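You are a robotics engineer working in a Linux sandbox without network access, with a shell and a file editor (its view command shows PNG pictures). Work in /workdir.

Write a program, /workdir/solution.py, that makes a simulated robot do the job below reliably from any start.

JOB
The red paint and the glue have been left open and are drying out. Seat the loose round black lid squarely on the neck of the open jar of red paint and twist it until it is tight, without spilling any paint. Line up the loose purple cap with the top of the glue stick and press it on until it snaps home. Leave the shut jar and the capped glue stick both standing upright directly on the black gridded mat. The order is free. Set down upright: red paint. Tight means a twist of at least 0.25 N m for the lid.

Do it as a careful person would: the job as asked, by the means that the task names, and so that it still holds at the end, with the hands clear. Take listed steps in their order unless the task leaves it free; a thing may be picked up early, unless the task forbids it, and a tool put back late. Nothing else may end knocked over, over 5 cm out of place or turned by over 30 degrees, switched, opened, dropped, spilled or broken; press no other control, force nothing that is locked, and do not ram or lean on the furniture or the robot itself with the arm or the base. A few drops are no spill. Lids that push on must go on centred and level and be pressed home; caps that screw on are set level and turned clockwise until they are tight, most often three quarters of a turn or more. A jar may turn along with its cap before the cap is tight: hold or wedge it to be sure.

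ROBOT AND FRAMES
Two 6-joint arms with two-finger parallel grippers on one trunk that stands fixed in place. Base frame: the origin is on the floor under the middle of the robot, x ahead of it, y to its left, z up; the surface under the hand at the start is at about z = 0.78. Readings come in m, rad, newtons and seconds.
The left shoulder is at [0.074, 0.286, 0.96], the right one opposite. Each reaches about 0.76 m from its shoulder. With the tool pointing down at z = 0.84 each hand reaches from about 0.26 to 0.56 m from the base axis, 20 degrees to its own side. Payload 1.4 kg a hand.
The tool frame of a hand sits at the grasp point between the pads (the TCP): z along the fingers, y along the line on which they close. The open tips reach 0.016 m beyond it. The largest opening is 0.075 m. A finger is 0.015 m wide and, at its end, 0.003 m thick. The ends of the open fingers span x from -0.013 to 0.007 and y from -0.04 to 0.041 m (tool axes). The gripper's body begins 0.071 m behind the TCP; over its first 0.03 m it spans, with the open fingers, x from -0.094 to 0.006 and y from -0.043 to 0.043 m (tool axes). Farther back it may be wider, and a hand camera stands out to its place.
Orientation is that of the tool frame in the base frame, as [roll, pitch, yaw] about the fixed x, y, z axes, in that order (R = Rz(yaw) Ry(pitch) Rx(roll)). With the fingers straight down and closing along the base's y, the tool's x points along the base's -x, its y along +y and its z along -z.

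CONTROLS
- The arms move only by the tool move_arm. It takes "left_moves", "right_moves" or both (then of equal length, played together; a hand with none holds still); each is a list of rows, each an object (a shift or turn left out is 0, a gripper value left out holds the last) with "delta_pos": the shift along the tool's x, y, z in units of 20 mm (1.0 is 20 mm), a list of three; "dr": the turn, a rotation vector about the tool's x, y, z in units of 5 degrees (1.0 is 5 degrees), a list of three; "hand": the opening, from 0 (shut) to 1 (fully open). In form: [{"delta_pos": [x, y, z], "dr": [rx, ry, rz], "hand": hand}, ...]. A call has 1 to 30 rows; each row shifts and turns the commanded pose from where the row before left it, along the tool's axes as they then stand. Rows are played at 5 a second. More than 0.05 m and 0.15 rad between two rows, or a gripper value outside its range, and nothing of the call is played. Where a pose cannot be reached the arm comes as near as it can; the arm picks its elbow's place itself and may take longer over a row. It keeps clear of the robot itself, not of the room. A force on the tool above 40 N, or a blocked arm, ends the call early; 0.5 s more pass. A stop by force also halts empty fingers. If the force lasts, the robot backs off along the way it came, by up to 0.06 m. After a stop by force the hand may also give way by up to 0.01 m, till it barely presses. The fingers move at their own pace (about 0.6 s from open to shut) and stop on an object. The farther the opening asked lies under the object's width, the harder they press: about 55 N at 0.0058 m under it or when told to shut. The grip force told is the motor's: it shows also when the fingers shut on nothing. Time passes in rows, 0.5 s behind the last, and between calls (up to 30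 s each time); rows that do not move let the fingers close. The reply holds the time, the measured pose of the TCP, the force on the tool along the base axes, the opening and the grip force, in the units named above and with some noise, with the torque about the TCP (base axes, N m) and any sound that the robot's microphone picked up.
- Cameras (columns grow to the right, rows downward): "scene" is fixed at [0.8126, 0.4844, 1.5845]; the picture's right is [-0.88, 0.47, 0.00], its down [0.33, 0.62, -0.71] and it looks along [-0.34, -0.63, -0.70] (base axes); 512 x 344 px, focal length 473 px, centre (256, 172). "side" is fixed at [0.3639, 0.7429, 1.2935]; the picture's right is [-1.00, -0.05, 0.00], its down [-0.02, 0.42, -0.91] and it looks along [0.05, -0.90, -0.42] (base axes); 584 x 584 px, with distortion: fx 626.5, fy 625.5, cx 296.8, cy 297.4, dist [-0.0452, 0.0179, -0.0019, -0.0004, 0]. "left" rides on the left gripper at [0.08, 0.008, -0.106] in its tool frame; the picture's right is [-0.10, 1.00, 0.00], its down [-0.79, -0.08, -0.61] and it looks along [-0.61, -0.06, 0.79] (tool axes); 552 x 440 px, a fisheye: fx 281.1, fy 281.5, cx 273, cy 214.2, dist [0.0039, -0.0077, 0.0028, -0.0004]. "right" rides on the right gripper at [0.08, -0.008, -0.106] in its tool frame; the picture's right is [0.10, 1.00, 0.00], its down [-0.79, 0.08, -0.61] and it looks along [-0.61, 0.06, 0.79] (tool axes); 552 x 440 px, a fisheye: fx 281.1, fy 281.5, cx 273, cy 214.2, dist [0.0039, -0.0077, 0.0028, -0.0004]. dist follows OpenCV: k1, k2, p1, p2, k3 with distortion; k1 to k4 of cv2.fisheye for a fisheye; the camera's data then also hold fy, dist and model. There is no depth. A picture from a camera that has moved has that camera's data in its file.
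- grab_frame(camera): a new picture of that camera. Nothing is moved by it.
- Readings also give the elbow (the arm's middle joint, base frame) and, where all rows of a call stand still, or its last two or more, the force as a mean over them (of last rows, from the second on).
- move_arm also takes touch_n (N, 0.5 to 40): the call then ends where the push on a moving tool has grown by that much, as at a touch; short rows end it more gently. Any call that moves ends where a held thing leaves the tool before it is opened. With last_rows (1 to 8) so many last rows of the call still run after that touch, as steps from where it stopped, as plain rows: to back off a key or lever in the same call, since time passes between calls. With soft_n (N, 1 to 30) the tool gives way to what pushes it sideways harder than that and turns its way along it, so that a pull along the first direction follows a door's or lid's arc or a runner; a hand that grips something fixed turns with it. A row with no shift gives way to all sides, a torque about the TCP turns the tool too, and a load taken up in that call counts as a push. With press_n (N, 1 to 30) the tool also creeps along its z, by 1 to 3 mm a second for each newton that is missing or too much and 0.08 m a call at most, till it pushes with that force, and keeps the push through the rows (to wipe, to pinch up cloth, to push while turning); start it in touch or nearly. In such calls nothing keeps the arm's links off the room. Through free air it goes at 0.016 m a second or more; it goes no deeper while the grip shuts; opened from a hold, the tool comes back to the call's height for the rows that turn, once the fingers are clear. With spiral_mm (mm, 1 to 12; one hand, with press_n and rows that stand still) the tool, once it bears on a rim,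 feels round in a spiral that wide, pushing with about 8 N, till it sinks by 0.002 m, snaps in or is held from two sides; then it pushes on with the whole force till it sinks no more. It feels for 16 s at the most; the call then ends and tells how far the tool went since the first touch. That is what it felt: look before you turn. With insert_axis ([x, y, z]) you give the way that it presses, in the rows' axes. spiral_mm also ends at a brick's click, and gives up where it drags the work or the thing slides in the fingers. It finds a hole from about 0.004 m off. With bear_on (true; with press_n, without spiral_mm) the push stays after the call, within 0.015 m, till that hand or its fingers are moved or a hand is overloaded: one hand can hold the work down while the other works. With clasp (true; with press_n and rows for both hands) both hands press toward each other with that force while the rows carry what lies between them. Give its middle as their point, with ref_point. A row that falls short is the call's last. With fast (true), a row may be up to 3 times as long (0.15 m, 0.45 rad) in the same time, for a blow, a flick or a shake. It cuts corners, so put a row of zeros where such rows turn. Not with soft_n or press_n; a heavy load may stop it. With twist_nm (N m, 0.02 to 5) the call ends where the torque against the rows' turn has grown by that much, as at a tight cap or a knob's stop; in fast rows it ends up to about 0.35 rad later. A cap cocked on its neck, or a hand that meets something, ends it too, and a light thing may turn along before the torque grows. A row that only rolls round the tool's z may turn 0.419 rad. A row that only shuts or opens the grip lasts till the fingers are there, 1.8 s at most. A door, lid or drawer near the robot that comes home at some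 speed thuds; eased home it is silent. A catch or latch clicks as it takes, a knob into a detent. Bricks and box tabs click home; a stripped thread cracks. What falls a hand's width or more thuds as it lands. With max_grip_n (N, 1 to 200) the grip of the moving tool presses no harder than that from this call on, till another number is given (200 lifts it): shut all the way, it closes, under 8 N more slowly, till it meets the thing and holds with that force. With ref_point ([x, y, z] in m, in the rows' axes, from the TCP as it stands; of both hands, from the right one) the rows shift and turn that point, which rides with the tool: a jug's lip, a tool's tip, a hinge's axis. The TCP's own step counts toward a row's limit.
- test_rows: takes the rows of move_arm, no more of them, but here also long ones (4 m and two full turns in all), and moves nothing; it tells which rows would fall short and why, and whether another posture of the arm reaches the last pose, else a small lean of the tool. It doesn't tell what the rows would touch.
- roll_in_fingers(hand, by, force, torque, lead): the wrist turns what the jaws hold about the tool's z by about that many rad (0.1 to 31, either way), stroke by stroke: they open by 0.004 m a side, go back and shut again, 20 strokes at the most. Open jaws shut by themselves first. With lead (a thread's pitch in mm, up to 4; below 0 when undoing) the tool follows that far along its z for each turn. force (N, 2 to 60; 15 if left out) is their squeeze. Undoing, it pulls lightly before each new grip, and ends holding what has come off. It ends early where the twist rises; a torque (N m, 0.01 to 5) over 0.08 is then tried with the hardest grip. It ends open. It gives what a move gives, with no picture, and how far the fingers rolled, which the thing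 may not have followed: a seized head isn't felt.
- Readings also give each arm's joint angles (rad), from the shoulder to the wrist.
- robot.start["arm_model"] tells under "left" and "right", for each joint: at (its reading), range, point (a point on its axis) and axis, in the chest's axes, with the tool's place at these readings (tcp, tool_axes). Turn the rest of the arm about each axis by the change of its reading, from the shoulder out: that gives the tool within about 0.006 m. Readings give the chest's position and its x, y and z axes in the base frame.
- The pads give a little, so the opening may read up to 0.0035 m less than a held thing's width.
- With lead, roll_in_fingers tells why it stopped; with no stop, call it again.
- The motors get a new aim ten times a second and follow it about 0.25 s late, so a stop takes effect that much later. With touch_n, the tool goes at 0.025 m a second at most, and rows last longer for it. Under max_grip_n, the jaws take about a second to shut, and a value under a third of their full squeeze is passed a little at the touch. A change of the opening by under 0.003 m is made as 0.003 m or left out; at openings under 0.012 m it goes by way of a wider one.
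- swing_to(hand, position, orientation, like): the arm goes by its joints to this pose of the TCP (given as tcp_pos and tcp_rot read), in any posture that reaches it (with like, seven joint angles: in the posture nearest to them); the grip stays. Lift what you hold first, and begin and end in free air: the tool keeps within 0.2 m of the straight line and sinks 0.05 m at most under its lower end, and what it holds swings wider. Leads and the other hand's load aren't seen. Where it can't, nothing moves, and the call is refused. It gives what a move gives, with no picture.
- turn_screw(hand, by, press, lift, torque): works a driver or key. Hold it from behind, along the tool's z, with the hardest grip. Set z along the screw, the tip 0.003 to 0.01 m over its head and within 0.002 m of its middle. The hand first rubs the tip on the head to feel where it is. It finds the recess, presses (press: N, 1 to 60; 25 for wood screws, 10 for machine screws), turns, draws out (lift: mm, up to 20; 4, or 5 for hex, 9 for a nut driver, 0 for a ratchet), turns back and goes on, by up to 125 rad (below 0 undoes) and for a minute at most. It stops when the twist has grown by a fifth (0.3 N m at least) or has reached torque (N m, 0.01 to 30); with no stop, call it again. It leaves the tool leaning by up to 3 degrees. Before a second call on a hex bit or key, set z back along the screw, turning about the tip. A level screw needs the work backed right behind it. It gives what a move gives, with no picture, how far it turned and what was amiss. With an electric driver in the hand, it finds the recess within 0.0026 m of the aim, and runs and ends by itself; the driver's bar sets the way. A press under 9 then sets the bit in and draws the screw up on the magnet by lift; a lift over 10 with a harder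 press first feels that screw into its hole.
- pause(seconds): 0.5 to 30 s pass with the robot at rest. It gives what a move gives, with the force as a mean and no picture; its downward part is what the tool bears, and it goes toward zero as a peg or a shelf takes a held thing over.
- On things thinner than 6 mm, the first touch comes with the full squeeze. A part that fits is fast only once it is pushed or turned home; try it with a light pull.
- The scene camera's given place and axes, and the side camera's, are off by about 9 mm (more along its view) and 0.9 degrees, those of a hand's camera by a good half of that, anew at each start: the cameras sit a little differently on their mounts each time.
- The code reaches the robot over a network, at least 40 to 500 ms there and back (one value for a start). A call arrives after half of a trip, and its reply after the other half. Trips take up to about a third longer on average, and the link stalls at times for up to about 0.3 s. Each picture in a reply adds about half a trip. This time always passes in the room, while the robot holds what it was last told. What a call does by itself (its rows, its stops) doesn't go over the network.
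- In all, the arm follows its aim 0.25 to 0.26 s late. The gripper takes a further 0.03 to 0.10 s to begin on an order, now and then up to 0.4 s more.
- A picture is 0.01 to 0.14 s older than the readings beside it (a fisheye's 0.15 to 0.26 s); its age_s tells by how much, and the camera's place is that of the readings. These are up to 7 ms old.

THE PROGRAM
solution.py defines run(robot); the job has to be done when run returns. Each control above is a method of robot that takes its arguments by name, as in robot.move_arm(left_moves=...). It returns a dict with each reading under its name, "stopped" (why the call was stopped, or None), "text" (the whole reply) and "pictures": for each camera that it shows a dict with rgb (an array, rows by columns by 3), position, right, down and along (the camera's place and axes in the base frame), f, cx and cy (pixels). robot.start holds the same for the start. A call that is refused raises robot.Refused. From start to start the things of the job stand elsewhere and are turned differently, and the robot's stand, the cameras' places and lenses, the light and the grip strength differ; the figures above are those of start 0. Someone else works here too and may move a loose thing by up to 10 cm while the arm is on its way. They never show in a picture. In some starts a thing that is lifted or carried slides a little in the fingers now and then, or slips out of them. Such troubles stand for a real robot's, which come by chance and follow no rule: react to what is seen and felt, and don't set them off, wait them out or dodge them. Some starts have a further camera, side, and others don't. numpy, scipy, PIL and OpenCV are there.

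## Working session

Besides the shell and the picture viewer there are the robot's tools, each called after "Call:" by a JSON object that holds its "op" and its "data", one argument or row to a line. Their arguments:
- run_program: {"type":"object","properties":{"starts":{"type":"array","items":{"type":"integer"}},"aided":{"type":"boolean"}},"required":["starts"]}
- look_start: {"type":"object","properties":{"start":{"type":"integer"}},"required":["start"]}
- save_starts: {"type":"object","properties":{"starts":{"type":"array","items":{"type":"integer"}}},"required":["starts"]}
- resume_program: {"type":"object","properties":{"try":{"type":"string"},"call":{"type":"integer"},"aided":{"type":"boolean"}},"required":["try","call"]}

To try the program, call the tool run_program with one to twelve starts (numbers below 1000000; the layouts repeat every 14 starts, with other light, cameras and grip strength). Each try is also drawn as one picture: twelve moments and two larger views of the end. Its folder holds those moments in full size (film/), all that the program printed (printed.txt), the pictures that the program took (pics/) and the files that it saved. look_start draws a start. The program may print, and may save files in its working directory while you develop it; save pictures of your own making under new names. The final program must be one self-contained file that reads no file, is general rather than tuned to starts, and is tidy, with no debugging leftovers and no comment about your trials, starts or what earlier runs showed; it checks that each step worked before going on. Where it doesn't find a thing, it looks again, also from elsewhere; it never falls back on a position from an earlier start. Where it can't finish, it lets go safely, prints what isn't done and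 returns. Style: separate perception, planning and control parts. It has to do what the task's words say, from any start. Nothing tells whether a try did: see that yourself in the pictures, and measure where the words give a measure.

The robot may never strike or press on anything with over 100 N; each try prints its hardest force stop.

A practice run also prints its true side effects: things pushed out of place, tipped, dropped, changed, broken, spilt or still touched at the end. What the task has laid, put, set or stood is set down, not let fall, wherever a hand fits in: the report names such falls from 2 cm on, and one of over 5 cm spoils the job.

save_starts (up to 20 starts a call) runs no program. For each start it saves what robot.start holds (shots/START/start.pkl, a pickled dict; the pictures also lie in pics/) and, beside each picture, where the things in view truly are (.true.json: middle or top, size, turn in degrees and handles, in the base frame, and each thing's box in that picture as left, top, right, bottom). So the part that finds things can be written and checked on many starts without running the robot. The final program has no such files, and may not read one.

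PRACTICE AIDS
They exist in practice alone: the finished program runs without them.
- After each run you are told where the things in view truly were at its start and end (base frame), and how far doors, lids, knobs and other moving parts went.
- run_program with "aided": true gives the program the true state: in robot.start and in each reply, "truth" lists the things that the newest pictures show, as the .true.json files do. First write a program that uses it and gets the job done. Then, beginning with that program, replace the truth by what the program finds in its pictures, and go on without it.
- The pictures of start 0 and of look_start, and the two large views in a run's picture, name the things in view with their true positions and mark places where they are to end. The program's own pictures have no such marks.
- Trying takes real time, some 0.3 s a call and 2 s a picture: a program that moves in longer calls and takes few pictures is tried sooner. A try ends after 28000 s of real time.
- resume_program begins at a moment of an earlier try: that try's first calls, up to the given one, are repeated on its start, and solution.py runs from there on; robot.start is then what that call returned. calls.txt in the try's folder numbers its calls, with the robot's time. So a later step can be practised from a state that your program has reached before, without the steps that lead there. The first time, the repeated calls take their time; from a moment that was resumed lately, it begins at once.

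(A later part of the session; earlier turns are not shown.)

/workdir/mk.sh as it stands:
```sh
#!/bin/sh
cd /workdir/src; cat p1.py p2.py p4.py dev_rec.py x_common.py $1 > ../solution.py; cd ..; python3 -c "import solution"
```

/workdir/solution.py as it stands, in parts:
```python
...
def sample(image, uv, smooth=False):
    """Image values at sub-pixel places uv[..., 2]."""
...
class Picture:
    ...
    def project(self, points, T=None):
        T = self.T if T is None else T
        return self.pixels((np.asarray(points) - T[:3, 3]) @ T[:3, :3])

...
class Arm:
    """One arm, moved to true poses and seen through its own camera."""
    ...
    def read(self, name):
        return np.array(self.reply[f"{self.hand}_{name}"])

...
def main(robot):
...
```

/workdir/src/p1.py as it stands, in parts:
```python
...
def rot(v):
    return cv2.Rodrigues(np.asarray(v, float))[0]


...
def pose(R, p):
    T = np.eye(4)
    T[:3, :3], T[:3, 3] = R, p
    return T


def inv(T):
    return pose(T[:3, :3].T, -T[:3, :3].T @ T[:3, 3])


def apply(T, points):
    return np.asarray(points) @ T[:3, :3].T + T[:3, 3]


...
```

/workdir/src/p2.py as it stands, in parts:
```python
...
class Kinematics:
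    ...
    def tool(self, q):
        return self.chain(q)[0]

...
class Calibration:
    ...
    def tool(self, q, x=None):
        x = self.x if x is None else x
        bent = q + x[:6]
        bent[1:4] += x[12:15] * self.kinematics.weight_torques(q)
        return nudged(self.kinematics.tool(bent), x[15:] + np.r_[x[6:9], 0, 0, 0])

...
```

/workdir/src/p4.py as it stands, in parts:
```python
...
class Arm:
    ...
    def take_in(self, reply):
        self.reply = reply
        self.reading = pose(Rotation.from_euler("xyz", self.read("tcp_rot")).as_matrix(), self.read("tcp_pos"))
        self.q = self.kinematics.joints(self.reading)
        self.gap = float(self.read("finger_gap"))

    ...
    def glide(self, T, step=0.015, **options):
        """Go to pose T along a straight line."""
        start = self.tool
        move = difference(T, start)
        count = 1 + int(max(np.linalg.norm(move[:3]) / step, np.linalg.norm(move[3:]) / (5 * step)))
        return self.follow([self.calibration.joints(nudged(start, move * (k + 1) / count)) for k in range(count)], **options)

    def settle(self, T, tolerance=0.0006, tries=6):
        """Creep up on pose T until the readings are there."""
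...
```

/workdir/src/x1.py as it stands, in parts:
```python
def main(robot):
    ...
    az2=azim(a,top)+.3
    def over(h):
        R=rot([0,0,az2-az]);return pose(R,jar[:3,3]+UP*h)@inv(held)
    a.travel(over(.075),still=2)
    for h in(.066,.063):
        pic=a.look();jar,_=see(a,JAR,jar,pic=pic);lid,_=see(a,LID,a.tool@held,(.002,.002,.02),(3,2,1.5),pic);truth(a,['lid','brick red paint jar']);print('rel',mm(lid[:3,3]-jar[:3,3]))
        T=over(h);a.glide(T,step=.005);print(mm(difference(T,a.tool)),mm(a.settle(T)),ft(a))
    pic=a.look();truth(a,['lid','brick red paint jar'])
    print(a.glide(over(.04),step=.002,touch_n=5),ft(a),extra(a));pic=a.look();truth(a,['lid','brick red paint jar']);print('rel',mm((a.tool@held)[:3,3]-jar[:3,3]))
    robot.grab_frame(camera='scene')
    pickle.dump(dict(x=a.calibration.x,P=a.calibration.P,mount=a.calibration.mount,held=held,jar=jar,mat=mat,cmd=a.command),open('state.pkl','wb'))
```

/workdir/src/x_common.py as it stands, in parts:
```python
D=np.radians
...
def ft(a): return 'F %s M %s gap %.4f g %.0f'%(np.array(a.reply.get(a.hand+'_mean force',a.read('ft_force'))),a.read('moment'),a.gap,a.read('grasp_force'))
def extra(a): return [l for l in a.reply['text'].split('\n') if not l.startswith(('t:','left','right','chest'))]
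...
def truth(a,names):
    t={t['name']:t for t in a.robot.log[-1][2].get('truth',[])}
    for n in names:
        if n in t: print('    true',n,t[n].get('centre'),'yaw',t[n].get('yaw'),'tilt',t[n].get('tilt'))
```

Call:
{"op": "run_program", "data": {
  "starts": [1],
  "aided": true
}}

```text
start 1: the program ran to its end; ended at 67 s after 52 calls; force stops 0; side effects: paint red/cap is still touched; picture: runs/007_start1/film.png
truly, at the start (base frame, m): brick red paint jar middle [0.403, -0.006, 0.809], turned 116.0 degrees; glass craft mat top [0.645, -0.05, 0.786], turned -90.0 degrees; glue stick middle [0.426, -0.149, 0.82], turned -133.0 degrees; glue stick cap middle [0.38, -0.2, 0.793], turned -90.0 degrees; lid middle [0.38, 0.15, 0.786], turned -90.0 degrees; brown crayon twist knob middle [0.497, -0.194, 0.794], turned to 1260.0 degrees (shut 0.0, open 1260.0); brown crayon middle [0.529, -0.154, 0.794], turned -129.0 degrees; brown crayon stick middle [0.563, -0.112, 0.794], slid to 0.028 (shut 0.0, open 0.028); wet paste panel middle [0.52, -0.375, 0.782], turned -96.0 degrees; brown crayon cap middle [0.63, -0.24, 0.806], turned -90.0 degrees; glazed brick panel middle [0.525, 0.28, 0.782], turned -85.0 degrees; glass craft mat middle [0.645, -0.05, 0.783], turned -90.0 degrees; ruined brick wall panel middle [0.663, -0.095, 0.79], turned -104.0 degrees
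truly, at the end (base frame, m): brick red paint jar middle [0.403, -0.006, 0.809], turned 116.0 degrees; glass craft mat top [0.645, -0.05, 0.786], turned -90.0 degrees; glue stick middle [0.426, -0.149, 0.82], turned -133.0 degrees; lid middle [0.402, -0.006, 0.847], turned -90.0 degrees; brown crayon stick middle [0.563, -0.112, 0.794], slid to 0.028 (shut 0.0, open 0.028); glue stick cap middle [0.38, -0.2, 0.793], turned -90.0 degrees; brown crayon middle [0.529, -0.154, 0.794], turned -129.0 degrees; brown crayon twist knob middle [0.497, -0.194, 0.794], turned to 1260.0 degrees (shut 0.0, open 1260.0); glass craft mat middle [0.645, -0.05, 0.783], turned -90.0 degrees; ruined brick wall panel middle [0.663, -0.095, 0.79], turned -104.0 degrees; wet paste panel middle [0.52, -0.375, 0.782], turned -96.0 degrees; glazed brick panel middle [0.525, 0.28, 0.782], turned -85.0 degrees; brown crayon cap middle [0.63, -0.24, 0.806], turned -90.0 degrees; backing board middle [0.62, 0.295, 0.781], turned -94.0 degrees; practice brick panel middle [0.778, -0.03, 0.788], turned -93.0 degrees; weathered brick panel middle [0.765, 0.11, 0.788], turned -86.0 degrees
truly, parts that move: brown crayon twist knob turns from 0 (shut) to 1260 (open) degrees: 1260 at the start, 1260 to 1260 on the way, 1260 at the end; brown crayon stick slides from 0 (shut) to 28 (open) mm: 28 at the start, 28 to 28 on the way, 28 at the end; heat tool switch slides from 0 (shut) to 14 (open) mm: -0 at the start, -0 to -0 on the way, -0 at the end; white crayon twist knob turns from 0 (shut) to 1260 (open) degrees: 630 at the start, 630 to 630 on the way, 630 at the end
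 -> [ 1.6 -1.1 -1.3 -0.  -0.  -0. ] 112 0.93
[ 2.1 -1.4  0.4 -0.1 -0.3 -0.2] [ 0.3  0.3  0.3 -0.  -0.1 -0. ]
  see lid (np.float64(2.7), 0, 0.0, False, array([0., 0., 0., 0., 0., 0.])) -> [-1.  -1.8 -0.4 -0.  -0.  -0. ] 149 0.94
F [-2.99  2.06  0.26] M [-0.06 -0.04  0.02] gap 0.0751 g 0
F [-1.5   0.96  0.33] M [ 0.   -0.03 -0.03] gap 0.0443 g 58 []
  see lid (np.float64(2.7), 0, 0.0, False, array([0., 0., 0., 0., 0., 0.])) -> [ 0.5  0.6  0.4 -0.   0.  -0. ] 116 0.97
    true lid [0.38, 0.15, 0.787] yaw -90.0 tilt 0
F [ 0.54  0.2  -1.84] M [ 0.02  0.   -0.07] gap 0.0443 g 58
  see lid (np.float64(2.5), 136, 0.54, True, array([-0.3,  1.4,  0.1,  0.1, -0.2,  0.1])) -> [-0.   0.  -0.  -0.1  0.5  0. ] 69 0.61
    true lid [0.379, 0.151, 0.861] yaw -90.0 tilt 1
held [ 2.9 -0.1 16.6]
  see jar (np.float64(2.2), 339, 0.52, True, array([-0.4,  1.4,  0.8,  0.3,  0.1,  0.1])) -> [ 0.1  5.2 -0.  -0.   0.   0. ] 7 0.03
  see lid (np.float64(2.2), 339, 0.52, True, array([-0.4,  1.4,  0.8,  0.3,  0.1,  0.1])) -> [-0.2  0.2  0.4 -0.2  0.1  0. ] 60 0.54
    true lid [0.4, -0.017, 0.864] yaw -90.0 tilt 0
    true brick red paint jar [0.403, -0.006, 0.809] yaw 116.0 tilt 0
rel [-3.3 -3.3 78.3]
[ 2.8 -1.2  3.6 -0.1 -0.6 -0.2] [-0.4 -0.6 -0.1 -0.1  0.1  0. ] F [-1.45  1.19 -1.34] M [-0.01 -0.01 -0.02] gap 0.0443 g 58
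  see jar (np.float64(2.1), 320, 0.53, True, array([-1.1, -0. ,  0.2,  0.2,  0. ,  0. ])) -> [-0.3  7.5 -0.4 -0.  -0.  -0. ] 140 0.66
  see lid (np.float64(2.1), 320, 0.53, True, array([-1.1, -0. ,  0.2,  0.2,  0. ,  0. ])) -> [-0.   0.1  0.1 -0.2 -0.1  0. ] 44 0.39
    true lid [0.403, -0.014, 0.852] yaw -90.0 tilt 1
    true brick red paint jar [0.403, -0.006, 0.809] yaw 116.0 tilt 0
rel [-0.1 -7.6 66.5]
[ 1.3 -0.7  4.1 -0.  -0.4  0.1] [-0.1 -0.1  0.   0.  -0.1  0.1] F [-3.56  2.82 -2.12] M [-0.01 -0.04  0.  ] gap 0.0443 g 58
    true lid [0.402, -0.006, 0.849] yaw -90.0 tilt 1
    true brick red paint jar [0.403, -0.006, 0.809] yaw 116.0 tilt 0
stopped in row 1 (left hand): the force on the tool changed by as much as was asked; the commanded pose now lies on the row's line, as far along as the tool got F [-0.8  1.8 -0.5] M [-0.04 -0.01  0.01] gap 0.0443 g 58 ["stopped in row 1 (left hand): the force on the tool changed by as much as was asked; the commanded pose now lies on the row's line, as far along as the tool got"]
    true lid [0.402, -0.006, 0.847] yaw -90.0 tilt 0
    true brick red paint jar [0.403, -0.006, 0.809] yaw 116.0 tilt 0
rel [-1.2  0.1 61.7]
```

```bash
cd /workdir; head -22 runs/007_start1/printed.txt; tail -22 runs/007_start1/calls.txt; ls runs/007_start1/pics/*.png | xargs -n1 basename | tr '\n' ' '
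```

```text
cal (np.float64(47.5), 593, 0.64, True, array([-2.6,  8.3, -6.3, -2. ,  0. ,  3.1]))
cal (np.float64(3.6), 537, 0.58, True, array([-1. ,  2.3, -0.8,  0.1,  0.1,  0.2]))
cal (np.float64(4.1), 322, 0.62, True, array([-1.3, -1.3, -1.1,  0.3, -0. ,  0. ]))
tilt 6.000000000000001
  see lid (np.float64(3.4), 83, 0.73, True, array([ 0.9,  0.4,  1.5, -0.1, -0.2,  0. ])) -> [ 0.1 12.8  0.4 -0.   0.  -0. ] 97 0.93
(np.float64(3.5), 0, 0.0, False, array([0., 0., 0., 0., 0., 0.])) F [-0.2   0.12  1.38] M [0.01 0.03 0.03] gap 0.0751 g 0
stopped in row 9 (left hand): the force on the tool changed by as much as was asked; the commanded pose now lies on the row's line, as far along as the tool got F [-1.3  1.4 -0.1] M [ 0.01 -0.03 -0.01] gap 0.0751 g 0 ["stopped in row 9 (left hand): the force on the tool changed by as much as was asked; the commanded pose now lies on the row's line, as far along as the tool got"]
touch (np.float64(3.6), 0, 0.0, False, array([0., 0., 0., 0., 0., 0.])) [319.69 163.2   11.45] -0.0021308813315896735
[ 3.1 -2.3 -0.5 -0.2 -0.2 -0.4] [-0.5  0.3  0.1 -0.1 -0.1  0.2]
  see lid (np.float64(2.9), 80, 0.69, True, array([-0.6,  2.2,  1.6, -0. , -0.2,  0.1])) -> [ 1.6 -1.1 -1.3 -0.  -0.  -0. ] 112 0.93
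[ 2.1 -1.4  0.4 -0.1 -0.3 -0.2] [ 0.3  0.3  0.3 -0.  -0.1 -0. ]
  see lid (np.float64(2.7), 0, 0.0, False, array([0., 0., 0., 0., 0., 0.])) -> [-1.  -1.8 -0.4 -0.  -0.  -0. ] 149 0.94
F [-2.99  2.06  0.26] M [-0.06 -0.04  0.02] gap 0.0751 g 0
F [-1.5   0.96  0.33] M [ 0.   -0.03 -0.03] gap 0.0443 g 58 []
  see lid (np.float64(2.7), 0, 0.0, False, array([0., 0., 0., 0., 0., 0.])) -> [ 0.5  0.6  0.4 -0.   0.  -0. ] 116 0.97
    true lid [0.38, 0.15, 0.787] yaw -90.0 tilt 0
F [ 0.54  0.2  -1.84] M [ 0.02  0.   -0.07] gap 0.0443 g 58
  see lid (np.float64(2.5), 136, 0.54, True, array([-0.3,  1.4,  0.1,  0.1, -0.2,  0.1])) -> [-0.   0.  -0.  -0.1  0.5  0. ] 69 0.61
    true lid [0.379, 0.151, 0.861] yaw -90.0 tilt 1
held [ 2.9 -0.1 16.6]
  see jar (np.float64(2.2), 339, 0.52, True, array([-0.4,  1.4,  0.8,  0.3,  0.1,  0.1])) -> [ 0.1  5.2 -0.  -0.   0.   0. ] 7 0.03
  see lid (np.float64(2.2), 339, 0.52, True, array([-0.4,  1.4,  0.8,  0.3,  0.1,  0.1])) -> [-0.2  0.2  0.4 -0.2  0.1  0. ] 60 0.54
31 44.0 s move_arm
32 44.1 s grab_frame
33 46.4 s move_arm
34 46.6 s grab_frame
35 49.2 s move_arm
36 49.5 s grab_frame
37 51.2 s move_arm
38 52.5 s move_arm
39 53.8 s move_arm
40 55.1 s move_arm
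41 56.4 s move_arm
42 57.7 s move_arm
43 59.1 s move_arm
44 59.2 s grab_frame
45 60.7 s move_arm
46 62.0 s move_arm
47 63.3 s move_arm
48 64.7 s move_arm
49 64.9 s grab_frame
50 66.1 s move_arm
51 66.3 s grab_frame
52 66.6 s grab_frame
000_left.png 000_right.png 000_scene.png 000_side.png 004_left.png 006_left.png 009_left.png 011_left.png 015_left.png 017_left.png 028_left.png 037_left.png 039_left.png 042_left.png 044_left.png 054_left.png 060_left.png 062_left.png 063_scene.png 
```

View /workdir/runs/007_start1/film.png

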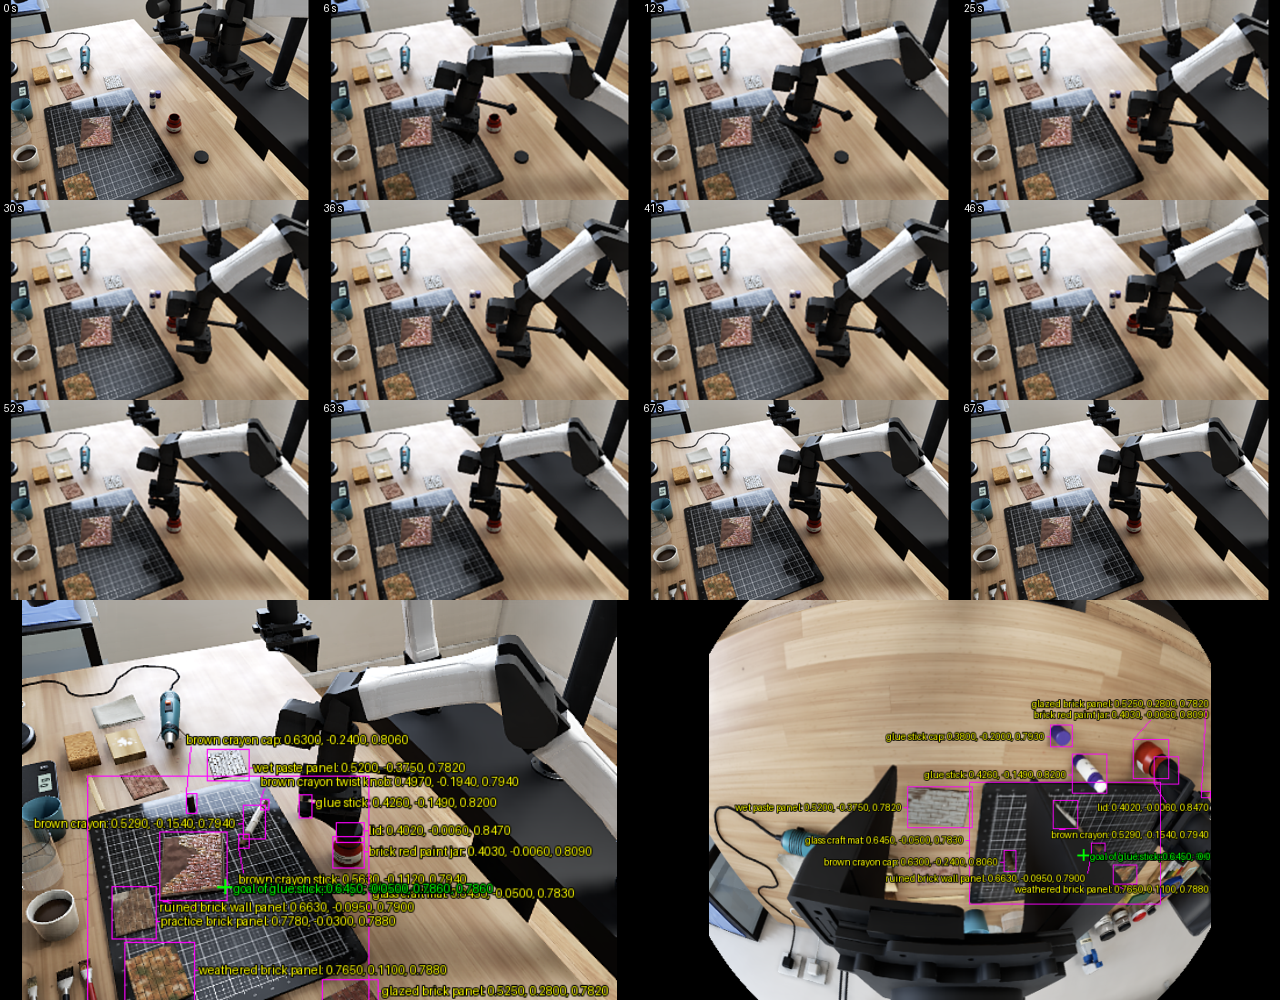

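```bash
cd /workdir; cat > dev/replay.py <<'E'
import pickle,sys,importlib.util,numpy as np
class Done(BaseException): pass
class Fake:
    class Refused(Exception): pass
    def __init__(s,run,stop=None):
        s.start,s.all=pickle.load(open(run+'/log.pkl','rb'));s.log=[];s.stop=stop
    def __getattr__(s,n):
        def f(**k):
            if len(s.log)>=min(len(s.all),s.stop or 1e9): raise Done()
            e=s.all[len(s.log)]
            if e[0]!=n: print('DIVERGED at',len(s.log),n,e[0]);raise Done()
            s.log.append(e);return e[2]
        return f
def load(path):
    sp=importlib.util.spec_from_file_location('S',path);m=importlib.util.module_from_spec(sp);sp.loader.exec_module(m);return m
E
python3 - <<'E'
import sys;sys.path.insert(0,'dev')
from replay import *
S=load('solution.py');import cv2
pics=[];o=S.Arm.look
def look(a):
    p=o(a);pics.append(p);return p
S.Arm.look=look
try: S.main(Fake('runs/007_start1',51))
except Done: pass
pickle.dump([(p.rgb,p.T) for p in pics],open('/tmp/p.pkl','wb'))
out=[]
for p in pics[:2]:
    xs=np.arange(-.21,.1,.0007);ys=np.arange(-.3,.3,.0007)
    P=np.stack(np.meshgrid(xs,ys,indexing='ij'),-1);P=np.concatenate([P+[.645,-.05],np.full(P.shape[:2]+(1,),.786)],-1)
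    im=S.sample(p.rgb,p.project(P)).clip(0,255).astype(np.uint8).copy()
    f=lambda x,y:(int((y+.3)/.0007),int((x+.21)/.0007))
    cv2.rectangle(im,f(-.178,-.254),f(.178,.254),(0,255,0),1)
    for j in range(-9,10): cv2.circle(im,f(-6*.0254,j*.0254),2,(255,0,0),-1)
    out.append(im)
cv2.imwrite('pics/z.png',np.vstack(out)[...,::-1])
E
```

```text
cal (np.float64(47.5), 593, 0.64, True, array([-2.6,  8.3, -6.3, -2. ,  0. ,  3.1]))
cal (np.float64(3.6), 537, 0.58, True, array([-1. ,  2.3, -0.8,  0.1,  0.1,  0.2]))
cal (np.float64(4.1), 322, 0.62, True, array([-1.3, -1.3, -1.1,  0.3, -0. ,  0. ]))
tilt 6.000000000000001
  see lid (np.float64(3.4), 83, 0.73, True, array([ 0.9,  0.4,  1.5, -0.1, -0.2,  0. ])) -> [ 0.1 12.8  0.4 -0.   0.  -0. ] 97 0.93
(np.float64(3.5), 0, 0.0, False, array([0., 0., 0., 0., 0., 0.])) F [-0.2   0.12  1.38] M [0.01 0.03 0.03] gap 0.0751 g 0
stopped in row 9 (left hand): the force on the tool changed by as much as was asked; the commanded pose now lies on the row's line, as far along as the tool got F [-1.3  1.4 -0.1] M [ 0.01 -0.03 -0.01] gap 0.0751 g 0 ["stopped in row 9 (left hand): the force on the tool changed by as much as was asked; the commanded pose now lies on the row's line, as far along as the tool got"]
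touch (np.float64(3.6), 0, 0.0, False, array([0., 0., 0., 0., 0., 0.])) [319.69424394 163.19965613  11.44823409] -0.0021308813315896735
[ 3.1 -2.3 -0.5 -0.2 -0.2 -0.4] [-0.5  0.3  0.1 -0.1 -0.1  0.2]
  see lid (np.float64(2.9), 80, 0.69, True, array([-0.6,  2.2,  1.6, -0. , -0.2,  0.1])) -> [ 1.6 -1.1 -1.3 -0.  -0.  -0. ] 112 0.93
[ 2.1 -1.4  0.4 -0.1 -0.3 -0.2] [ 0.3  0.3  0.3 -0.  -0.1 -0. ]
  see lid (np.float64(2.7), 0, 0.0, False, array([0., 0., 0., 0., 0., 0.])) -> [-1.  -1.8 -0.4 -0.  -0.  -0. ] 149 0.94
F [-2.99  2.06  0.26] M [-0.06 -0.04  0.02] gap 0.0751 g 0
F [-1.5   0.96  0.33] M [ 0.   -0.03 -0.03] gap 0.0443 g 58 []
  see lid (np.float64(2.7), 0, 0.0, False, array([0., 0., 0., 0., 0., 0.])) -> [ 0.5  0.6  0.4 -0.   0.  -0. ] 116 0.97
    true lid [0.38, 0.15, 0.787] yaw -90.0 tilt 0
F [ 0.54  0.2  -1.84] M [ 0.02  0.   -0.07] gap 0.0443 g 58
  see lid (np.float64(2.5), 136, 0.54, True, array([-0.3,  1.4,  0.1,  0.1, -0.2,  0.1])) -> [-0.   0.  -0.  -0.1  0.5  0. ] 69 0.61
    true lid [0.379, 0.151, 0.861] yaw -90.0 tilt 1
held [ 2.9 -0.1 16.6]
  see jar (np.float64(2.2), 339, 0.52, True, array([-0.4,  1.4,  0.8,  0.3,  0.1,  0.1])) -> [ 0.1  5.2 -0.  -0.   0.   0. ] 7 0.03
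  see lid (np.float64(2.2), 339, 0.52, True, array([-0.4,  1.4,  0.8,  0.3,  0.1,  0.1])) -> [-0.2  0.2  0.4 -0.2  0.1  0. ] 60 0.54
    true lid [0.4, -0.017, 0.864] yaw -90.0 tilt 0
    true brick red paint jar [0.403, -0.006, 0.809] yaw 116.0 tilt 0
rel [-3.3 -3.3 78.3]
[ 2.8 -1.2  3.6 -0.1 -0.6 -0.2] [-0.4 -0.6 -0.1 -0.1  0.1  0. ] F [-1.45  1.19 -1.34] M [-0.01 -0.01 -0.02] gap 0.0443 g 58
  see jar (np.float64(2.1), 320, 0.53, True, array([-1.1, -0. ,  0.2,  0.2,  0. ,  0. ])) -> [-0.3  7.5 -0.4 -0.  -0.  -0. ] 140 0.66
  see lid (np.float64(2.1), 320, 0.53, True, array([-1.1, -0. ,  0.2,  0.2,  0. ,  0. ])) -> [-0.   0.1  0.1 -0.2 -0.1  0. ] 44 0.39
    true lid [0.403, -0.014, 0.852] yaw -90.0 tilt 1
    true brick red paint jar [0.403, -0.006, 0.809] yaw 116.0 tilt 0
rel [-0.1 -7.6 66.5]
[ 1.3 -0.7  4.1 -0.  -0.4  0.1] [-0.1 -0.1  0.   0.  -0.1  0.1] F [-3.56  2.82 -2.12] M [-0.01 -0.04  0.  ] gap 0.0443 g 58
    true lid [0.402, -0.006, 0.849] yaw -90.0 tilt 1
    true brick red paint jar [0.403, -0.006, 0.809] yaw 116.0 tilt 0
stopped in row 1 (left hand): the force on the tool changed by as much as was asked; the commanded pose now lies on the row's line, as far along as the tool got F [-0.8  1.8 -0.5] M [-0.04 -0.01  0.01] gap 0.0443 g 58 ["stopped in row 1 (left hand): the force on the tool changed by as much as was asked; the commanded pose now lies on the row's line, as far along as the tool got"]
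    true lid [0.402, -0.006, 0.847] yaw -90.0 tilt 0
    true brick red paint jar [0.403, -0.006, 0.809] yaw 116.0 tilt 0
rel [-1.2  0.1 61.7]
```

View /workdir/pics/z.png

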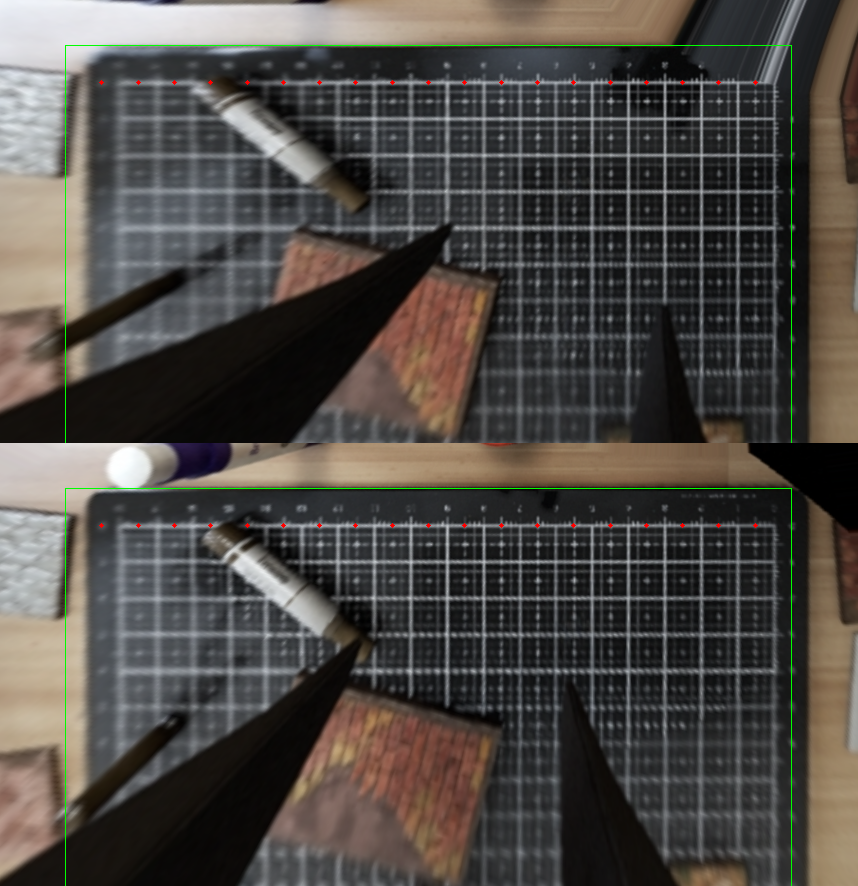

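```bash
cd /workdir; python3 - <<'E'
import sys,io,contextlib;sys.path.insert(0,'dev')
from replay import *
S=load('solution.py');np.set_printoptions(precision=1,suppress=True,linewidth=220)
o=S.Arm.play;L=[]
def play(a,c,*k,**kw):
    q0=a.q.copy();r=o(a,c,*k,**kw)
    L.append('%s n%2d dq %-48s cmd-q %-40s F %s'%(a.hand[0],len(c),(a.q-q0)*1e3,(c[-1]-a.q)*1e3,a.read('ft_force')));return r
S.Arm.play=play
with contextlib.redirect_stdout(io.StringIO()):
    try: S.main(Fake('runs/007_start1',51))
    except Done: pass
print('\n'.join(L))
E
```

```text
r n 9 dq [-656.6   30.3   21.7  -33.7    2.9 -647.4]      cmd-q [ -5.5  12.   -0.1  -1.4  -8.6 -13.1]    F [-0.7  1.9 -0.2]
l n13 dq [ -277.7   910.3 -1022.7  -152.     -0.9  -711. ] cmd-q [ -6.9  18.9 -21.6  17.2  -3.4 -11.5]    F [ 0.8 -1.8  1. ]
l n 6 dq [192.5  67.4 -71.7 -22.1 137.2 348.3]            cmd-q [ 0.6  7.   5.8 -4.1 10.   4.6]          F [-5.4  3.8  0.8]
l n 8 dq [-116.4 -338.1  680.2 -176.8 -162.8 -669.3]      cmd-q [ -3.5 -15.4 -16.8  -6.8  -7.   -6.4]    F [-1.3  1.3 -2.9]
l n 6 dq [ -49.2 -332.7  651.1 -277.8   41.9  290.2]      cmd-q [ -3.  -16.2   5.3  -3.3   6.9   1.6]    F [ 3.5 -1.8 -0.6]
l n 6 dq [  48.5 -188.9  318.2 -132.4    6.1   46.4]      cmd-q [  4.5 -10.8   6.1  -1.8   5.7   3.8]    F [ 3.3 -0.8 -1.1]
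l n 4 dq [  -0.3   66.5   53.3 -114.9    1.6   -3.3]      cmd-q [ 3.2  2.9  5.5 -1.7  1.2  0.3]          F [ 0.4 -0.7  0.9]
l n15 dq [  1.7  30.8  21.1 -49.8  -0.1  -0.3]            cmd-q [ -0.2  45.4  23.2 -64.5  -0.4   3. ]    F [-1.3  1.4 -0.1]
l n 5 dq [  -0.3 -100.   -78.8  185.     0.6    8.7]      cmd-q [-0.5 -8.4 -8.  -5.7 -1.2 -3.9]          F [ 0.8  0.5 -1.8]
l n 6 dq [ -78.2  205.3 -214.9    0.8   -6.5  -77.9]      cmd-q [ -1.4  18.8 -22.7   7.5  -7.   -9.5]    F [-6.9  2.7  0.2]
l n 3 dq [  0.1   9.8 -15.5   4.7  -3.5  -4.9]            cmd-q [ -0.4  14.9 -15.4   2.5  -5.   -7.2]    F [-4.4  1.8 -0.4]
l n 3 dq [-0.6  4.2 -4.5  0.3 -0.1 -0.6]                  cmd-q [ 1.2 10.7 -9.8 -0.9 -4.3 -6.3]          F [-3.5  1.5 -0.1]
l n 3 dq [-0.1  0.3 -0.5  0.2 -0.  -0.1]                  cmd-q [ 2.6  7.8 -5.6 -4.4 -3.5 -5.6]          F [-3.2  1.6 -0.1]
l n 3 dq [ 3.5 -1.6  2.2 -5.6  0.5 -2.5]                  cmd-q [ 0.5  6.7 -3.6 -2.2 -3.3 -2.4]          F [0.  0.3 1.5]
l n 3 dq [-0.7  1.4 -1.4  4.   0.4  1.3]                  cmd-q [ 0.5  3.6  0.5 -6.3 -3.2 -1.5]          F [-1.   0.2  0.7]
l n 3 dq [-0.2 -0.1  0.2 -0.1 -0.  -0.2]                  cmd-q [ 0.4  1.2  3.9 -8.7 -3.   0.2]          F [ 1.6 -0.7  1. ]
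l n 6 dq [  3.   44.8  30.7 -69.3  -1.    8. ]            cmd-q [ 3.5 12.   1.7 -8.9 -0.9  2.1]          F [1.1 1.6 2.1]
l n 3 dq [ 0.2  4.2 -2.3  2.1  0.2  0.2]                  cmd-q [  4.2   9.6  -0.4 -11.6  -1.    0.7]    F [-2.3  1.9  0.7]
l n 3 dq [ 1.  -0.3 -0.1 -4.6 -0.2  1. ]                  cmd-q [ 3.9  9.2 -3.3 -8.8 -0.9 -1.7]          F [-1.2  1.6  0.7]
l n 3 dq [ 1.5 -1.5  1.8 -2.4 -0.2 -1.5]                  cmd-q [ 2.6 10.1 -8.  -5.5 -0.7 -2.1]          F [0.8 0.4 0.8]
l n 3 dq [-0.1  0.3 -0.5  0.2 -0.  -0.1]                  cmd-q [  2.   10.2 -11.6  -3.3  -0.6  -3.1]    F [-2.4  0.8  0.2]
l n 3 dq [-0.4  1.3 -6.6  4.3 -0.1 -0.4]                  cmd-q [ 1.7  9.1 -8.7 -5.3 -0.3 -3.6]          F [-3.5  2.4 -0.1]
l n 6 dq [-0.2  0.6 -1.   0.4 -0.  -0.2]                  cmd-q [ 2.   8.5 -7.8 -5.7 -0.3 -3.4]          F [-1.7  1.4  0.6]
l n 7 dq [  -0.9 -109.8 -150.8  274.5    0.7   -0.9]      cmd-q [  0.9 -19.3   1.8  -7.   -0.7   0.9]    F [ 0.3 -0.3 -2. ]
l n 9 dq [ 293.2  488.2 -848.5  345.3   30.7  301.2]      cmd-q [ 2.  14.4 -9.5 -0.3  8.3  2.3]          F [-0.7  2.   1.3]
l n 4 dq [ -7.3 -25.9 109.4 -85.6   0.1  -4.4]            cmd-q [ -3.   -4.3 -14.8   2.5   9.3  -9.6]    F [ 2.5 -3.2 -0.5]
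l n 3 dq [ -3.7   1.7 -17.6   8.4  -0.6  -3.9]            cmd-q [  0.7  -3.2 -11.6   0.4  12.7  -8.5]    F [-1.2  2.1 -1.6]
l n 3 dq [ 1.9 -0.3  1.4 -4.5  7.7 -3.1]                  cmd-q [  1.1  -1.1 -16.7   6.2   8.2  -5.8]    F [ 5.  -3.6  0.4]
l n 3 dq [ 1.1  1.4 -3.7  4.3 -0.4  1.1]                  cmd-q [  1.   -0.5 -17.6   5.8   7.1  -5.5]    F [-2.1  1.7 -1.5]
l n 3 dq [ 0.  -0.  -0.4  0.4  0.   0. ]                  cmd-q [  1.5   0.6 -19.6   6.8   5.9  -4.7]    F [-1.5  1.5 -0.6]
l n 3 dq [ 0.   0.9 -2.   1.1  0.   0. ]                  cmd-q [  1.9   0.8 -19.8   6.8   4.6  -4. ]    F [-1.4  1.6 -0.6]
l n 3 dq [ 0.  -0.  -0.4  0.4  0.   0. ]                  cmd-q [  2.3   1.4 -20.3   6.9   3.4  -3.3]    F [-1.8  1.5 -1.6]
l n 3 dq [-13.1 -27.6  81.6 -47.6  -6.8 -10.9]            cmd-q [ -2.3 -11.   -4.4   1.1   1.3  -3.7]    F [ 5.2 -5.   0.7]
l n 3 dq [ 0.2 -0.1 -3.3  9.6  0.5 -0.7]                  cmd-q [ -2.  -12.1  -9.1  -3.    3.5  -2.2]    F [-1.2  1.3 -1.6]
l n 3 dq [-0.  -3.1  1.7 -7.6  1.1  0.8]                  cmd-q [ -1.7 -10.1 -16.9   4.2   4.8  -1.8]    F [ 0.1 -0.4 -1.4]
l n 3 dq [  0.1   2.5 -13.9   8.6   1.6  -1. ]            cmd-q [ -1.4 -11.9 -10.1  -0.2   4.9  -0.1]    F [-1.7  1.1 -0.9]
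l n13 dq [-0.1 -1.2  7.6 -3.4 -0.6  0.9]                  cmd-q [ -0.1  17.1  75.4 -88.6   4.4   2.2]    F [-0.8  1.8 -0.5]
```

```bash
cd /workdir/src; cat > dev_rec.py <<'E'


import pickle,io,sys
RESUME=None
class Rec:
    def __init__(s,robot):
        s.robot=robot;s.start=robot.start;s.Refused=robot.Refused;s.log=[];s.old=[]
        if RESUME:
            s.start,s.old=pickle.load(open('/workdir/runs/%s/log.pkl'%RESUME[0],'rb'));s.old=s.old[:RESUME[1]]
            s.out=sys.stdout;sys.stdout=io.StringIO()
    def __getattr__(s,n):
        def f(**k):
            if len(s.log)<len(s.old):
                e=s.old[len(s.log)];s.log.append(e)
                if len(s.log)==len(s.old) or e[0]!=n: sys.stdout=s.out
                assert e[0]==n,('diverged',len(s.log),n,e[0])
                return e[2]
            r=getattr(s.robot,n)(**k);s.log.append((n,k,r));return r
        return f
def run(robot):
    np.set_printoptions(precision=2,suppress=True,linewidth=200)
    R=Rec(robot)
    try: main(R)
    finally: pickle.dump((R.start,R.log),open('log.pkl','wb'))
def mm(d): return np.round(np.asarray(d)*np.r_[[1e3]*3,[57.3]*3][:len(d)],1)
E
python3 - <<'E'
s=open('x1.py').read()
i=s.index("    print(a.glide(over(.04)")
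s=s[:i]+'''    def rep(tag,look=True):
        L=a.tool@held
        print(tag,'rel',mm(L[:3,3]-jar[:3,3]),'yaw %.0f'%np.degrees(np.arctan2(L[1,0],L[0,0])),ft(a),extra(a))
        if look: robot.grab_frame(camera='scene');truth(a,['lid','brick red paint jar'])
    def down(): return (-a.tool[2,:3]).tolist()
    def send(rows,**k):
        a.take_in(robot.move_arm(left_moves=rows,**k));a.command=a.q.copy()
    send([{}]*6,press_n=8,insert_axis=down());rep('press8')
    def twist(deg,step=5,**k):
        axis=np.array(down());ref=apply(held,[0,0,.006]);n=int(abs(deg)/step)
        send([{'dr':(axis*np.sign(deg)*step/5).tolist()}]*n,ref_point=ref.tolist(),**k)
    for i in range(4):
        twist(20,press_n=8,insert_axis=down());rep('tw')
RESUME=('007_start1',49)
'''
open('x2.py','w').write(s)
E
../mk.sh x2.py
```

```text
(no output)
```

Call:
{"op": "resume_program", "data": {
  "try": "007_start1",
  "call": 49,
  "aided": true
}}

```text
start 1: the program ran to its end; ended at 77 s after 10 calls; force stops 0; side effects: paint red/cap is still touched; picture: runs/008_start1/film.png
truly, at the start (base frame, m): brick red paint jar middle [0.403, -0.006, 0.809], turned 116.0 degrees; glass craft mat top [0.645, -0.05, 0.786], turned -90.0 degrees; glue stick middle [0.426, -0.149, 0.82], turned -133.0 degrees; glue stick cap middle [0.38, -0.2, 0.793], turned -90.0 degrees; lid middle [0.38, 0.15, 0.786], turned -90.0 degrees; brown crayon twist knob middle [0.497, -0.194, 0.794], turned to 1260.0 degrees (shut 0.0, open 1260.0); brown crayon middle [0.529, -0.154, 0.794], turned -129.0 degrees; brown crayon stick middle [0.563, -0.112, 0.794], slid to 0.028 (shut 0.0, open 0.028); wet paste panel middle [0.52, -0.375, 0.782], turned -96.0 degrees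; brown crayon cap middle [0.63, -0.24, 0.806], turned -90.0 degrees; glazed brick panel middle [0.525, 0.28, 0.782], turned -85.0 degrees; glass craft mat middle [0.645, -0.05, 0.783], turned -90.0 degrees; ruined brick wall panel middle [0.663, -0.095, 0.79], turned -104.0 degrees
truly, at the end (base frame, m): brick red paint jar middle [0.403, -0.008, 0.809], turned 96.0 degrees; glass craft mat top [0.645, -0.05, 0.786], turned -90.0 degrees; glue stick middle [0.426, -0.149, 0.82], turned -133.0 degrees; lid middle [0.402, -0.007, 0.838], turned -168.0 degrees; brown crayon stick middle [0.563, -0.112, 0.794], slid to 0.028 (shut 0.0, open 0.028); glue stick cap middle [0.38, -0.2, 0.793], turned -90.0 degrees; brown crayon middle [0.529, -0.154, 0.794], turned -129.0 degrees; brown crayon twist knob middle [0.497, -0.194, 0.794], turned to 1260.0 degrees (shut 0.0, open 1260.0); glass craft mat middle [0.645, -0.05, 0.783], turned -90.0 degrees; ruined brick wall panel middle [0.663, -0.095, 0.79], turned -104.0 degrees; wet paste panel middle [0.52, -0.375, 0.782], turned -96.0 degrees; glazed brick panel middle [0.525, 0.28, 0.782], turned -85.0 degrees; brown crayon cap middle [0.63, -0.24, 0.806], turned -90.0 degrees; backing board middle [0.62, 0.295, 0.781], turned -94.0 degrees; practice brick panel middle [0.778, -0.03, 0.788], turned -93.0 degrees; weathered brick panel middle [0.765, 0.11, 0.788], turned -86.0 degrees
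truly, parts that move: brown crayon twist knob turns from 0 (shut) to 1260 (open) degrees: 1260 at the start, 1260 to 1260 on the way, 1260 at the end; brown crayon stick slides from 0 (shut) to 28 (open) mm: 28 at the start, 28 to 28 on the way, 28 at the end; heat tool switch slides from 0 (shut) to 14 (open) mm: -0 at the start, -0 to -0 on the way, -0 at the end; white crayon twist knob turns from 0 (shut) to 1260 (open) degrees: 630 at the start, 630 to 630 on the way, 630 at the end
    true lid [0.402, -0.006, 0.849] yaw -90.0 tilt 1
    true brick red paint jar [0.403, -0.006, 0.809] yaw 116.0 tilt 0
press8 rel [ 1.  -1.6 51.9] yaw 0 F [ 4.09 -3.66  1.94] M [ 0.06  0.07 -0.01] gap 0.0443 g 58 []
    true lid [0.404, -0.008, 0.838] yaw -90.0 tilt 1
    true brick red paint jar [0.404, -0.008, 0.809] yaw 116.0 tilt 1
tw rel [-0.8 -1.2 51.8] yaw -18 F [ 2.8 -1.6  5.4] M [0.09 0.11 0.1 ] gap 0.0443 g 58 []
    true lid [0.402, -0.007, 0.838] yaw -108.0 tilt 2
    true brick red paint jar [0.403, -0.008, 0.809] yaw 99.0 tilt 1
tw rel [-0.4 -0.4 51.3] yaw -39 F [-1.4 -0.2  6.5] M [0.08 0.08 0.08] gap 0.0443 g 58 []
    true lid [0.402, -0.007, 0.838] yaw -129.0 tilt 2
    true brick red paint jar [0.402, -0.008, 0.809] yaw 97.0 tilt 1
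tw rel [-0.1 -0.  50.9] yaw -59 F [ 2.6 -3.4  9.9] M [0.11 0.16 0.12] gap 0.0443 g 58 []
    true lid [0.402, -0.007, 0.838] yaw -149.0 tilt 2
    true brick red paint jar [0.402, -0.008, 0.809] yaw 97.0 tilt 1
tw rel [ 0.3  0.1 50.7] yaw -78 F [ 0.1 -1.6  9.3] M [0.12 0.12 0.1 ] gap 0.0443 g 58 []
    true lid [0.402, -0.007, 0.838] yaw -168.0 tilt 1
    true brick red paint jar [0.403, -0.008, 0.809] yaw 96.0 tilt 1
```

```bash
cd /workdir/src; python3 - <<'E'
s=open('x2.py').read()
s=s.replace("RESUME=('007_start1',49)\n",'''    for k in range(3):
        T=a.tool;a.play([a.command]*3,.75)
        back=pose(rot([0,0,D(80)]),0);c=pose(np.eye(3),jar[:3,3])
        T=c@back@inv(c)@T;a.glide(T);print(mm(a.settle(T,.001,3)));a.play([a.command]*2,0.0);rep('regrip')
        for i in range(4):
            twist(20,press_n=25,insert_axis=down(),twist_nm=.5);rep('tw')
            if a.reply['stopped']: return
RESUME=('008_start1',59)
''')
open('x3.py','w').write(s)
E
../mk.sh x3.py; tail -3 ../runs/008_start1/calls.txt
```

```text
57 74.6 s grab_frame
58 76.2 s move_arm
59 76.4 s grab_frame
```

Call:
{"op": "resume_program", "data": {
  "try": "008_start1",
  "call": 59,
  "aided": true
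}}

```text
start 1: the program ran to its end; ended at 137 s after 45 calls; force stops 1, the hardest at 40 N; side effects: paint red tipped; picture: runs/009_start1/film.png
truly, at the start (base frame, m): brick red paint jar middle [0.403, -0.006, 0.809], turned 116.0 degrees; glass craft mat top [0.645, -0.05, 0.786], turned -90.0 degrees; glue stick middle [0.426, -0.149, 0.82], turned -133.0 degrees; glue stick cap middle [0.38, -0.2, 0.793], turned -90.0 degrees; lid middle [0.38, 0.15, 0.786], turned -90.0 degrees; brown crayon twist knob middle [0.497, -0.194, 0.794], turned to 1260.0 degrees (shut 0.0, open 1260.0); brown crayon middle [0.529, -0.154, 0.794], turned -129.0 degrees; brown crayon stick middle [0.563, -0.112, 0.794], slid to 0.028 (shut 0.0, open 0.028); wet paste panel middle [0.52, -0.375, 0.782], turned -96.0 degrees; brown crayon cap middle [0.63, -0.24, 0.806], turned -90.0 degrees; glazed brick panel middle [0.525, 0.28, 0.782], turned -85.0 degrees; glass craft mat middle [0.645, -0.05, 0.783], turned -90.0 degrees; ruined brick wall panel middle [0.663, -0.095, 0.79], turned -104.0 degrees
truly, at the end (base frame, m): brick red paint jar middle [0.395, -0.057, 0.806], turned -80.0 degrees; glass craft mat top [0.645, -0.05, 0.786], turned -90.0 degrees; glue stick middle [0.426, -0.149, 0.82], turned -133.0 degrees; lid middle [0.419, -0.044, 0.803], turned 140.0 degrees; brown crayon stick middle [0.563, -0.112, 0.794], slid to 0.028 (shut 0.0, open 0.028); brown crayon middle [0.529, -0.154, 0.794], turned -129.0 degrees; glue stick cap middle [0.38, -0.2, 0.793], turned -90.0 degrees; brown crayon twist knob middle [0.497, -0.194, 0.794], turned to 1260.0 degrees (shut 0.0, open 1260.0); glass craft mat middle [0.645, -0.05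, 0.783], turned -90.0 degrees; ruined brick wall panel middle [0.663, -0.095, 0.79], turned -104.0 degrees; glazed brick panel middle [0.525, 0.28, 0.782], turned -85.0 degrees; wet paste panel middle [0.52, -0.375, 0.782], turned -96.0 degrees; brown crayon cap middle [0.63, -0.24, 0.806], turned -90.0 degrees; backing board middle [0.62, 0.295, 0.781], turned -94.0 degrees; weathered brick panel middle [0.765, 0.11, 0.788], turned -86.0 degrees; practice brick panel middle [0.778, -0.03, 0.788], turned -93.0 degrees
truly, parts that move: brown crayon twist knob turns from 0 (shut) to 1260 (open) degrees: 1260 at the start, 1260 to 1260 on the way, 1260 at the end; brown crayon stick slides from 0 (shut) to 28 (open) mm: 28 at the start, 28 to 28 on the way, 28 at the end; heat tool switch slides from 0 (shut) to 14 (open) mm: -0 at the start, -0 to -0 on the way, -0 at the end
 [0.408, -0.007, 0.837] yaw 124.0 tilt 2
    true brick red paint jar [0.409, -0.007, 0.809] yaw 94.0 tilt 2
[ 1.   1.4  7.1  0.5 -0.1 -0.2]
regrip rel [-5.1  4.7 43. ] yaw 4 F [ 1.1  -0.46 -0.23] M [ 0.04 -0.05 -0.03] gap 0.0392 g 58 []
    true lid [0.423, -0.009, 0.839] yaw 118.0 tilt 0
    true brick red paint jar [0.422, -0.009, 0.811] yaw 88.0 tilt 0
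tw rel [ 0.3  3.1 39.6] yaw -16 F [ 3.8 -2.6  5.9] M [0.03 0.11 0.13] gap 0.0392 g 58 []
    true lid [0.424, -0.018, 0.837] yaw 98.0 tilt 1
    true brick red paint jar [0.425, -0.018, 0.809] yaw 68.0 tilt 1
tw rel [ 5.9  0.1 38.4] yaw -35 F [ 1.2 -1.7 12.4] M [-0.07  0.14  0.11] gap 0.0392 g 57 []
    true lid [0.423, -0.026, 0.837] yaw 79.0 tilt 2
    true brick red paint jar [0.424, -0.027, 0.81] yaw 49.0 tilt 2
tw rel [12.8 -6.4 37.1] yaw -55 F [-3.6  3.4 17.6] M [-0.27  0.29  0.07] gap 0.0389 g 57 []
    true lid [0.422, -0.035, 0.837] yaw 59.0 tilt 4
    true brick red paint jar [0.423, -0.036, 0.81] yaw 29.0 tilt 3
tw rel [ 19.4 -15.1  36.5] yaw -75 F [-0.4  1.8 21.7] M [-0.14  0.51  0.03] gap 0.0389 g 57 []
    true lid [0.42, -0.044, 0.838] yaw 39.0 tilt 5
    true brick red paint jar [0.422, -0.045, 0.81] yaw 9.0 tilt 5
[-0.3 -0.7  4.  -0.1 -0.1 -0. ]
regrip rel [18.1 17.4 32.4] yaw 5 F [-1.66  1.21 -1.28] M [-0.04 -0.02  0.01] gap 0.0000 g 45 ['stops so far: 1, the hardest at 40 N']
    true lid [0.419, -0.044, 0.803] yaw 140.0 tilt 95
    true brick red paint jar [0.395, -0.057, 0.806] yaw -80.0 tilt 95
tw rel [17.6 18.6  9.1] yaw -15 F [ 6.1 -5.  -0.6] M [0.05 0.05 0.09] gap 0.0000 g 44 ['stops so far: 1, the hardest at 40 N']
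    true lid [0.419, -0.044, 0.803] yaw 140.0 tilt 95
    true brick red paint jar [0.395, -0.057, 0.806] yaw -80.0 tilt 95
tw rel [20.1 16.2 -2.8] yaw -35 F [ 3.6 -4.1  3.7] M [-0.01 -0.04  0.11] gap 0.0000 g 45 ['stops so far: 1, the hardest at 40 N']
    true lid [0.419, -0.044, 0.803] yaw 140.0 tilt 95
    true brick red paint jar [0.395, -0.057, 0.806] yaw -80.0 tilt 95
tw rel [19.5 14.9 -4.1] yaw -54 F [-0.8 -1.9 12.2] M [0.11 0.13 0.09] gap 0.0000 g 44 ['stops so far: 1, the hardest at 40 N']
    true lid [0.419, -0.044, 0.803] yaw 140.0 tilt 95
    true brick red paint jar [0.395, -0.057, 0.806] yaw -80.0 tilt 95
tw rel [18.3 14.4 -4.9] yaw -73 F [-6.7  2.  18.9] M [0.03 0.01 0.09] gap 0.0000 g 45 ['stops so far: 1, the hardest at 40 N']
    true lid [0.419, -0.044, 0.803] yaw 140.0 tilt 95
    true brick red paint jar [0.395, -0.057, 0.806] yaw -80.0 tilt 95
```

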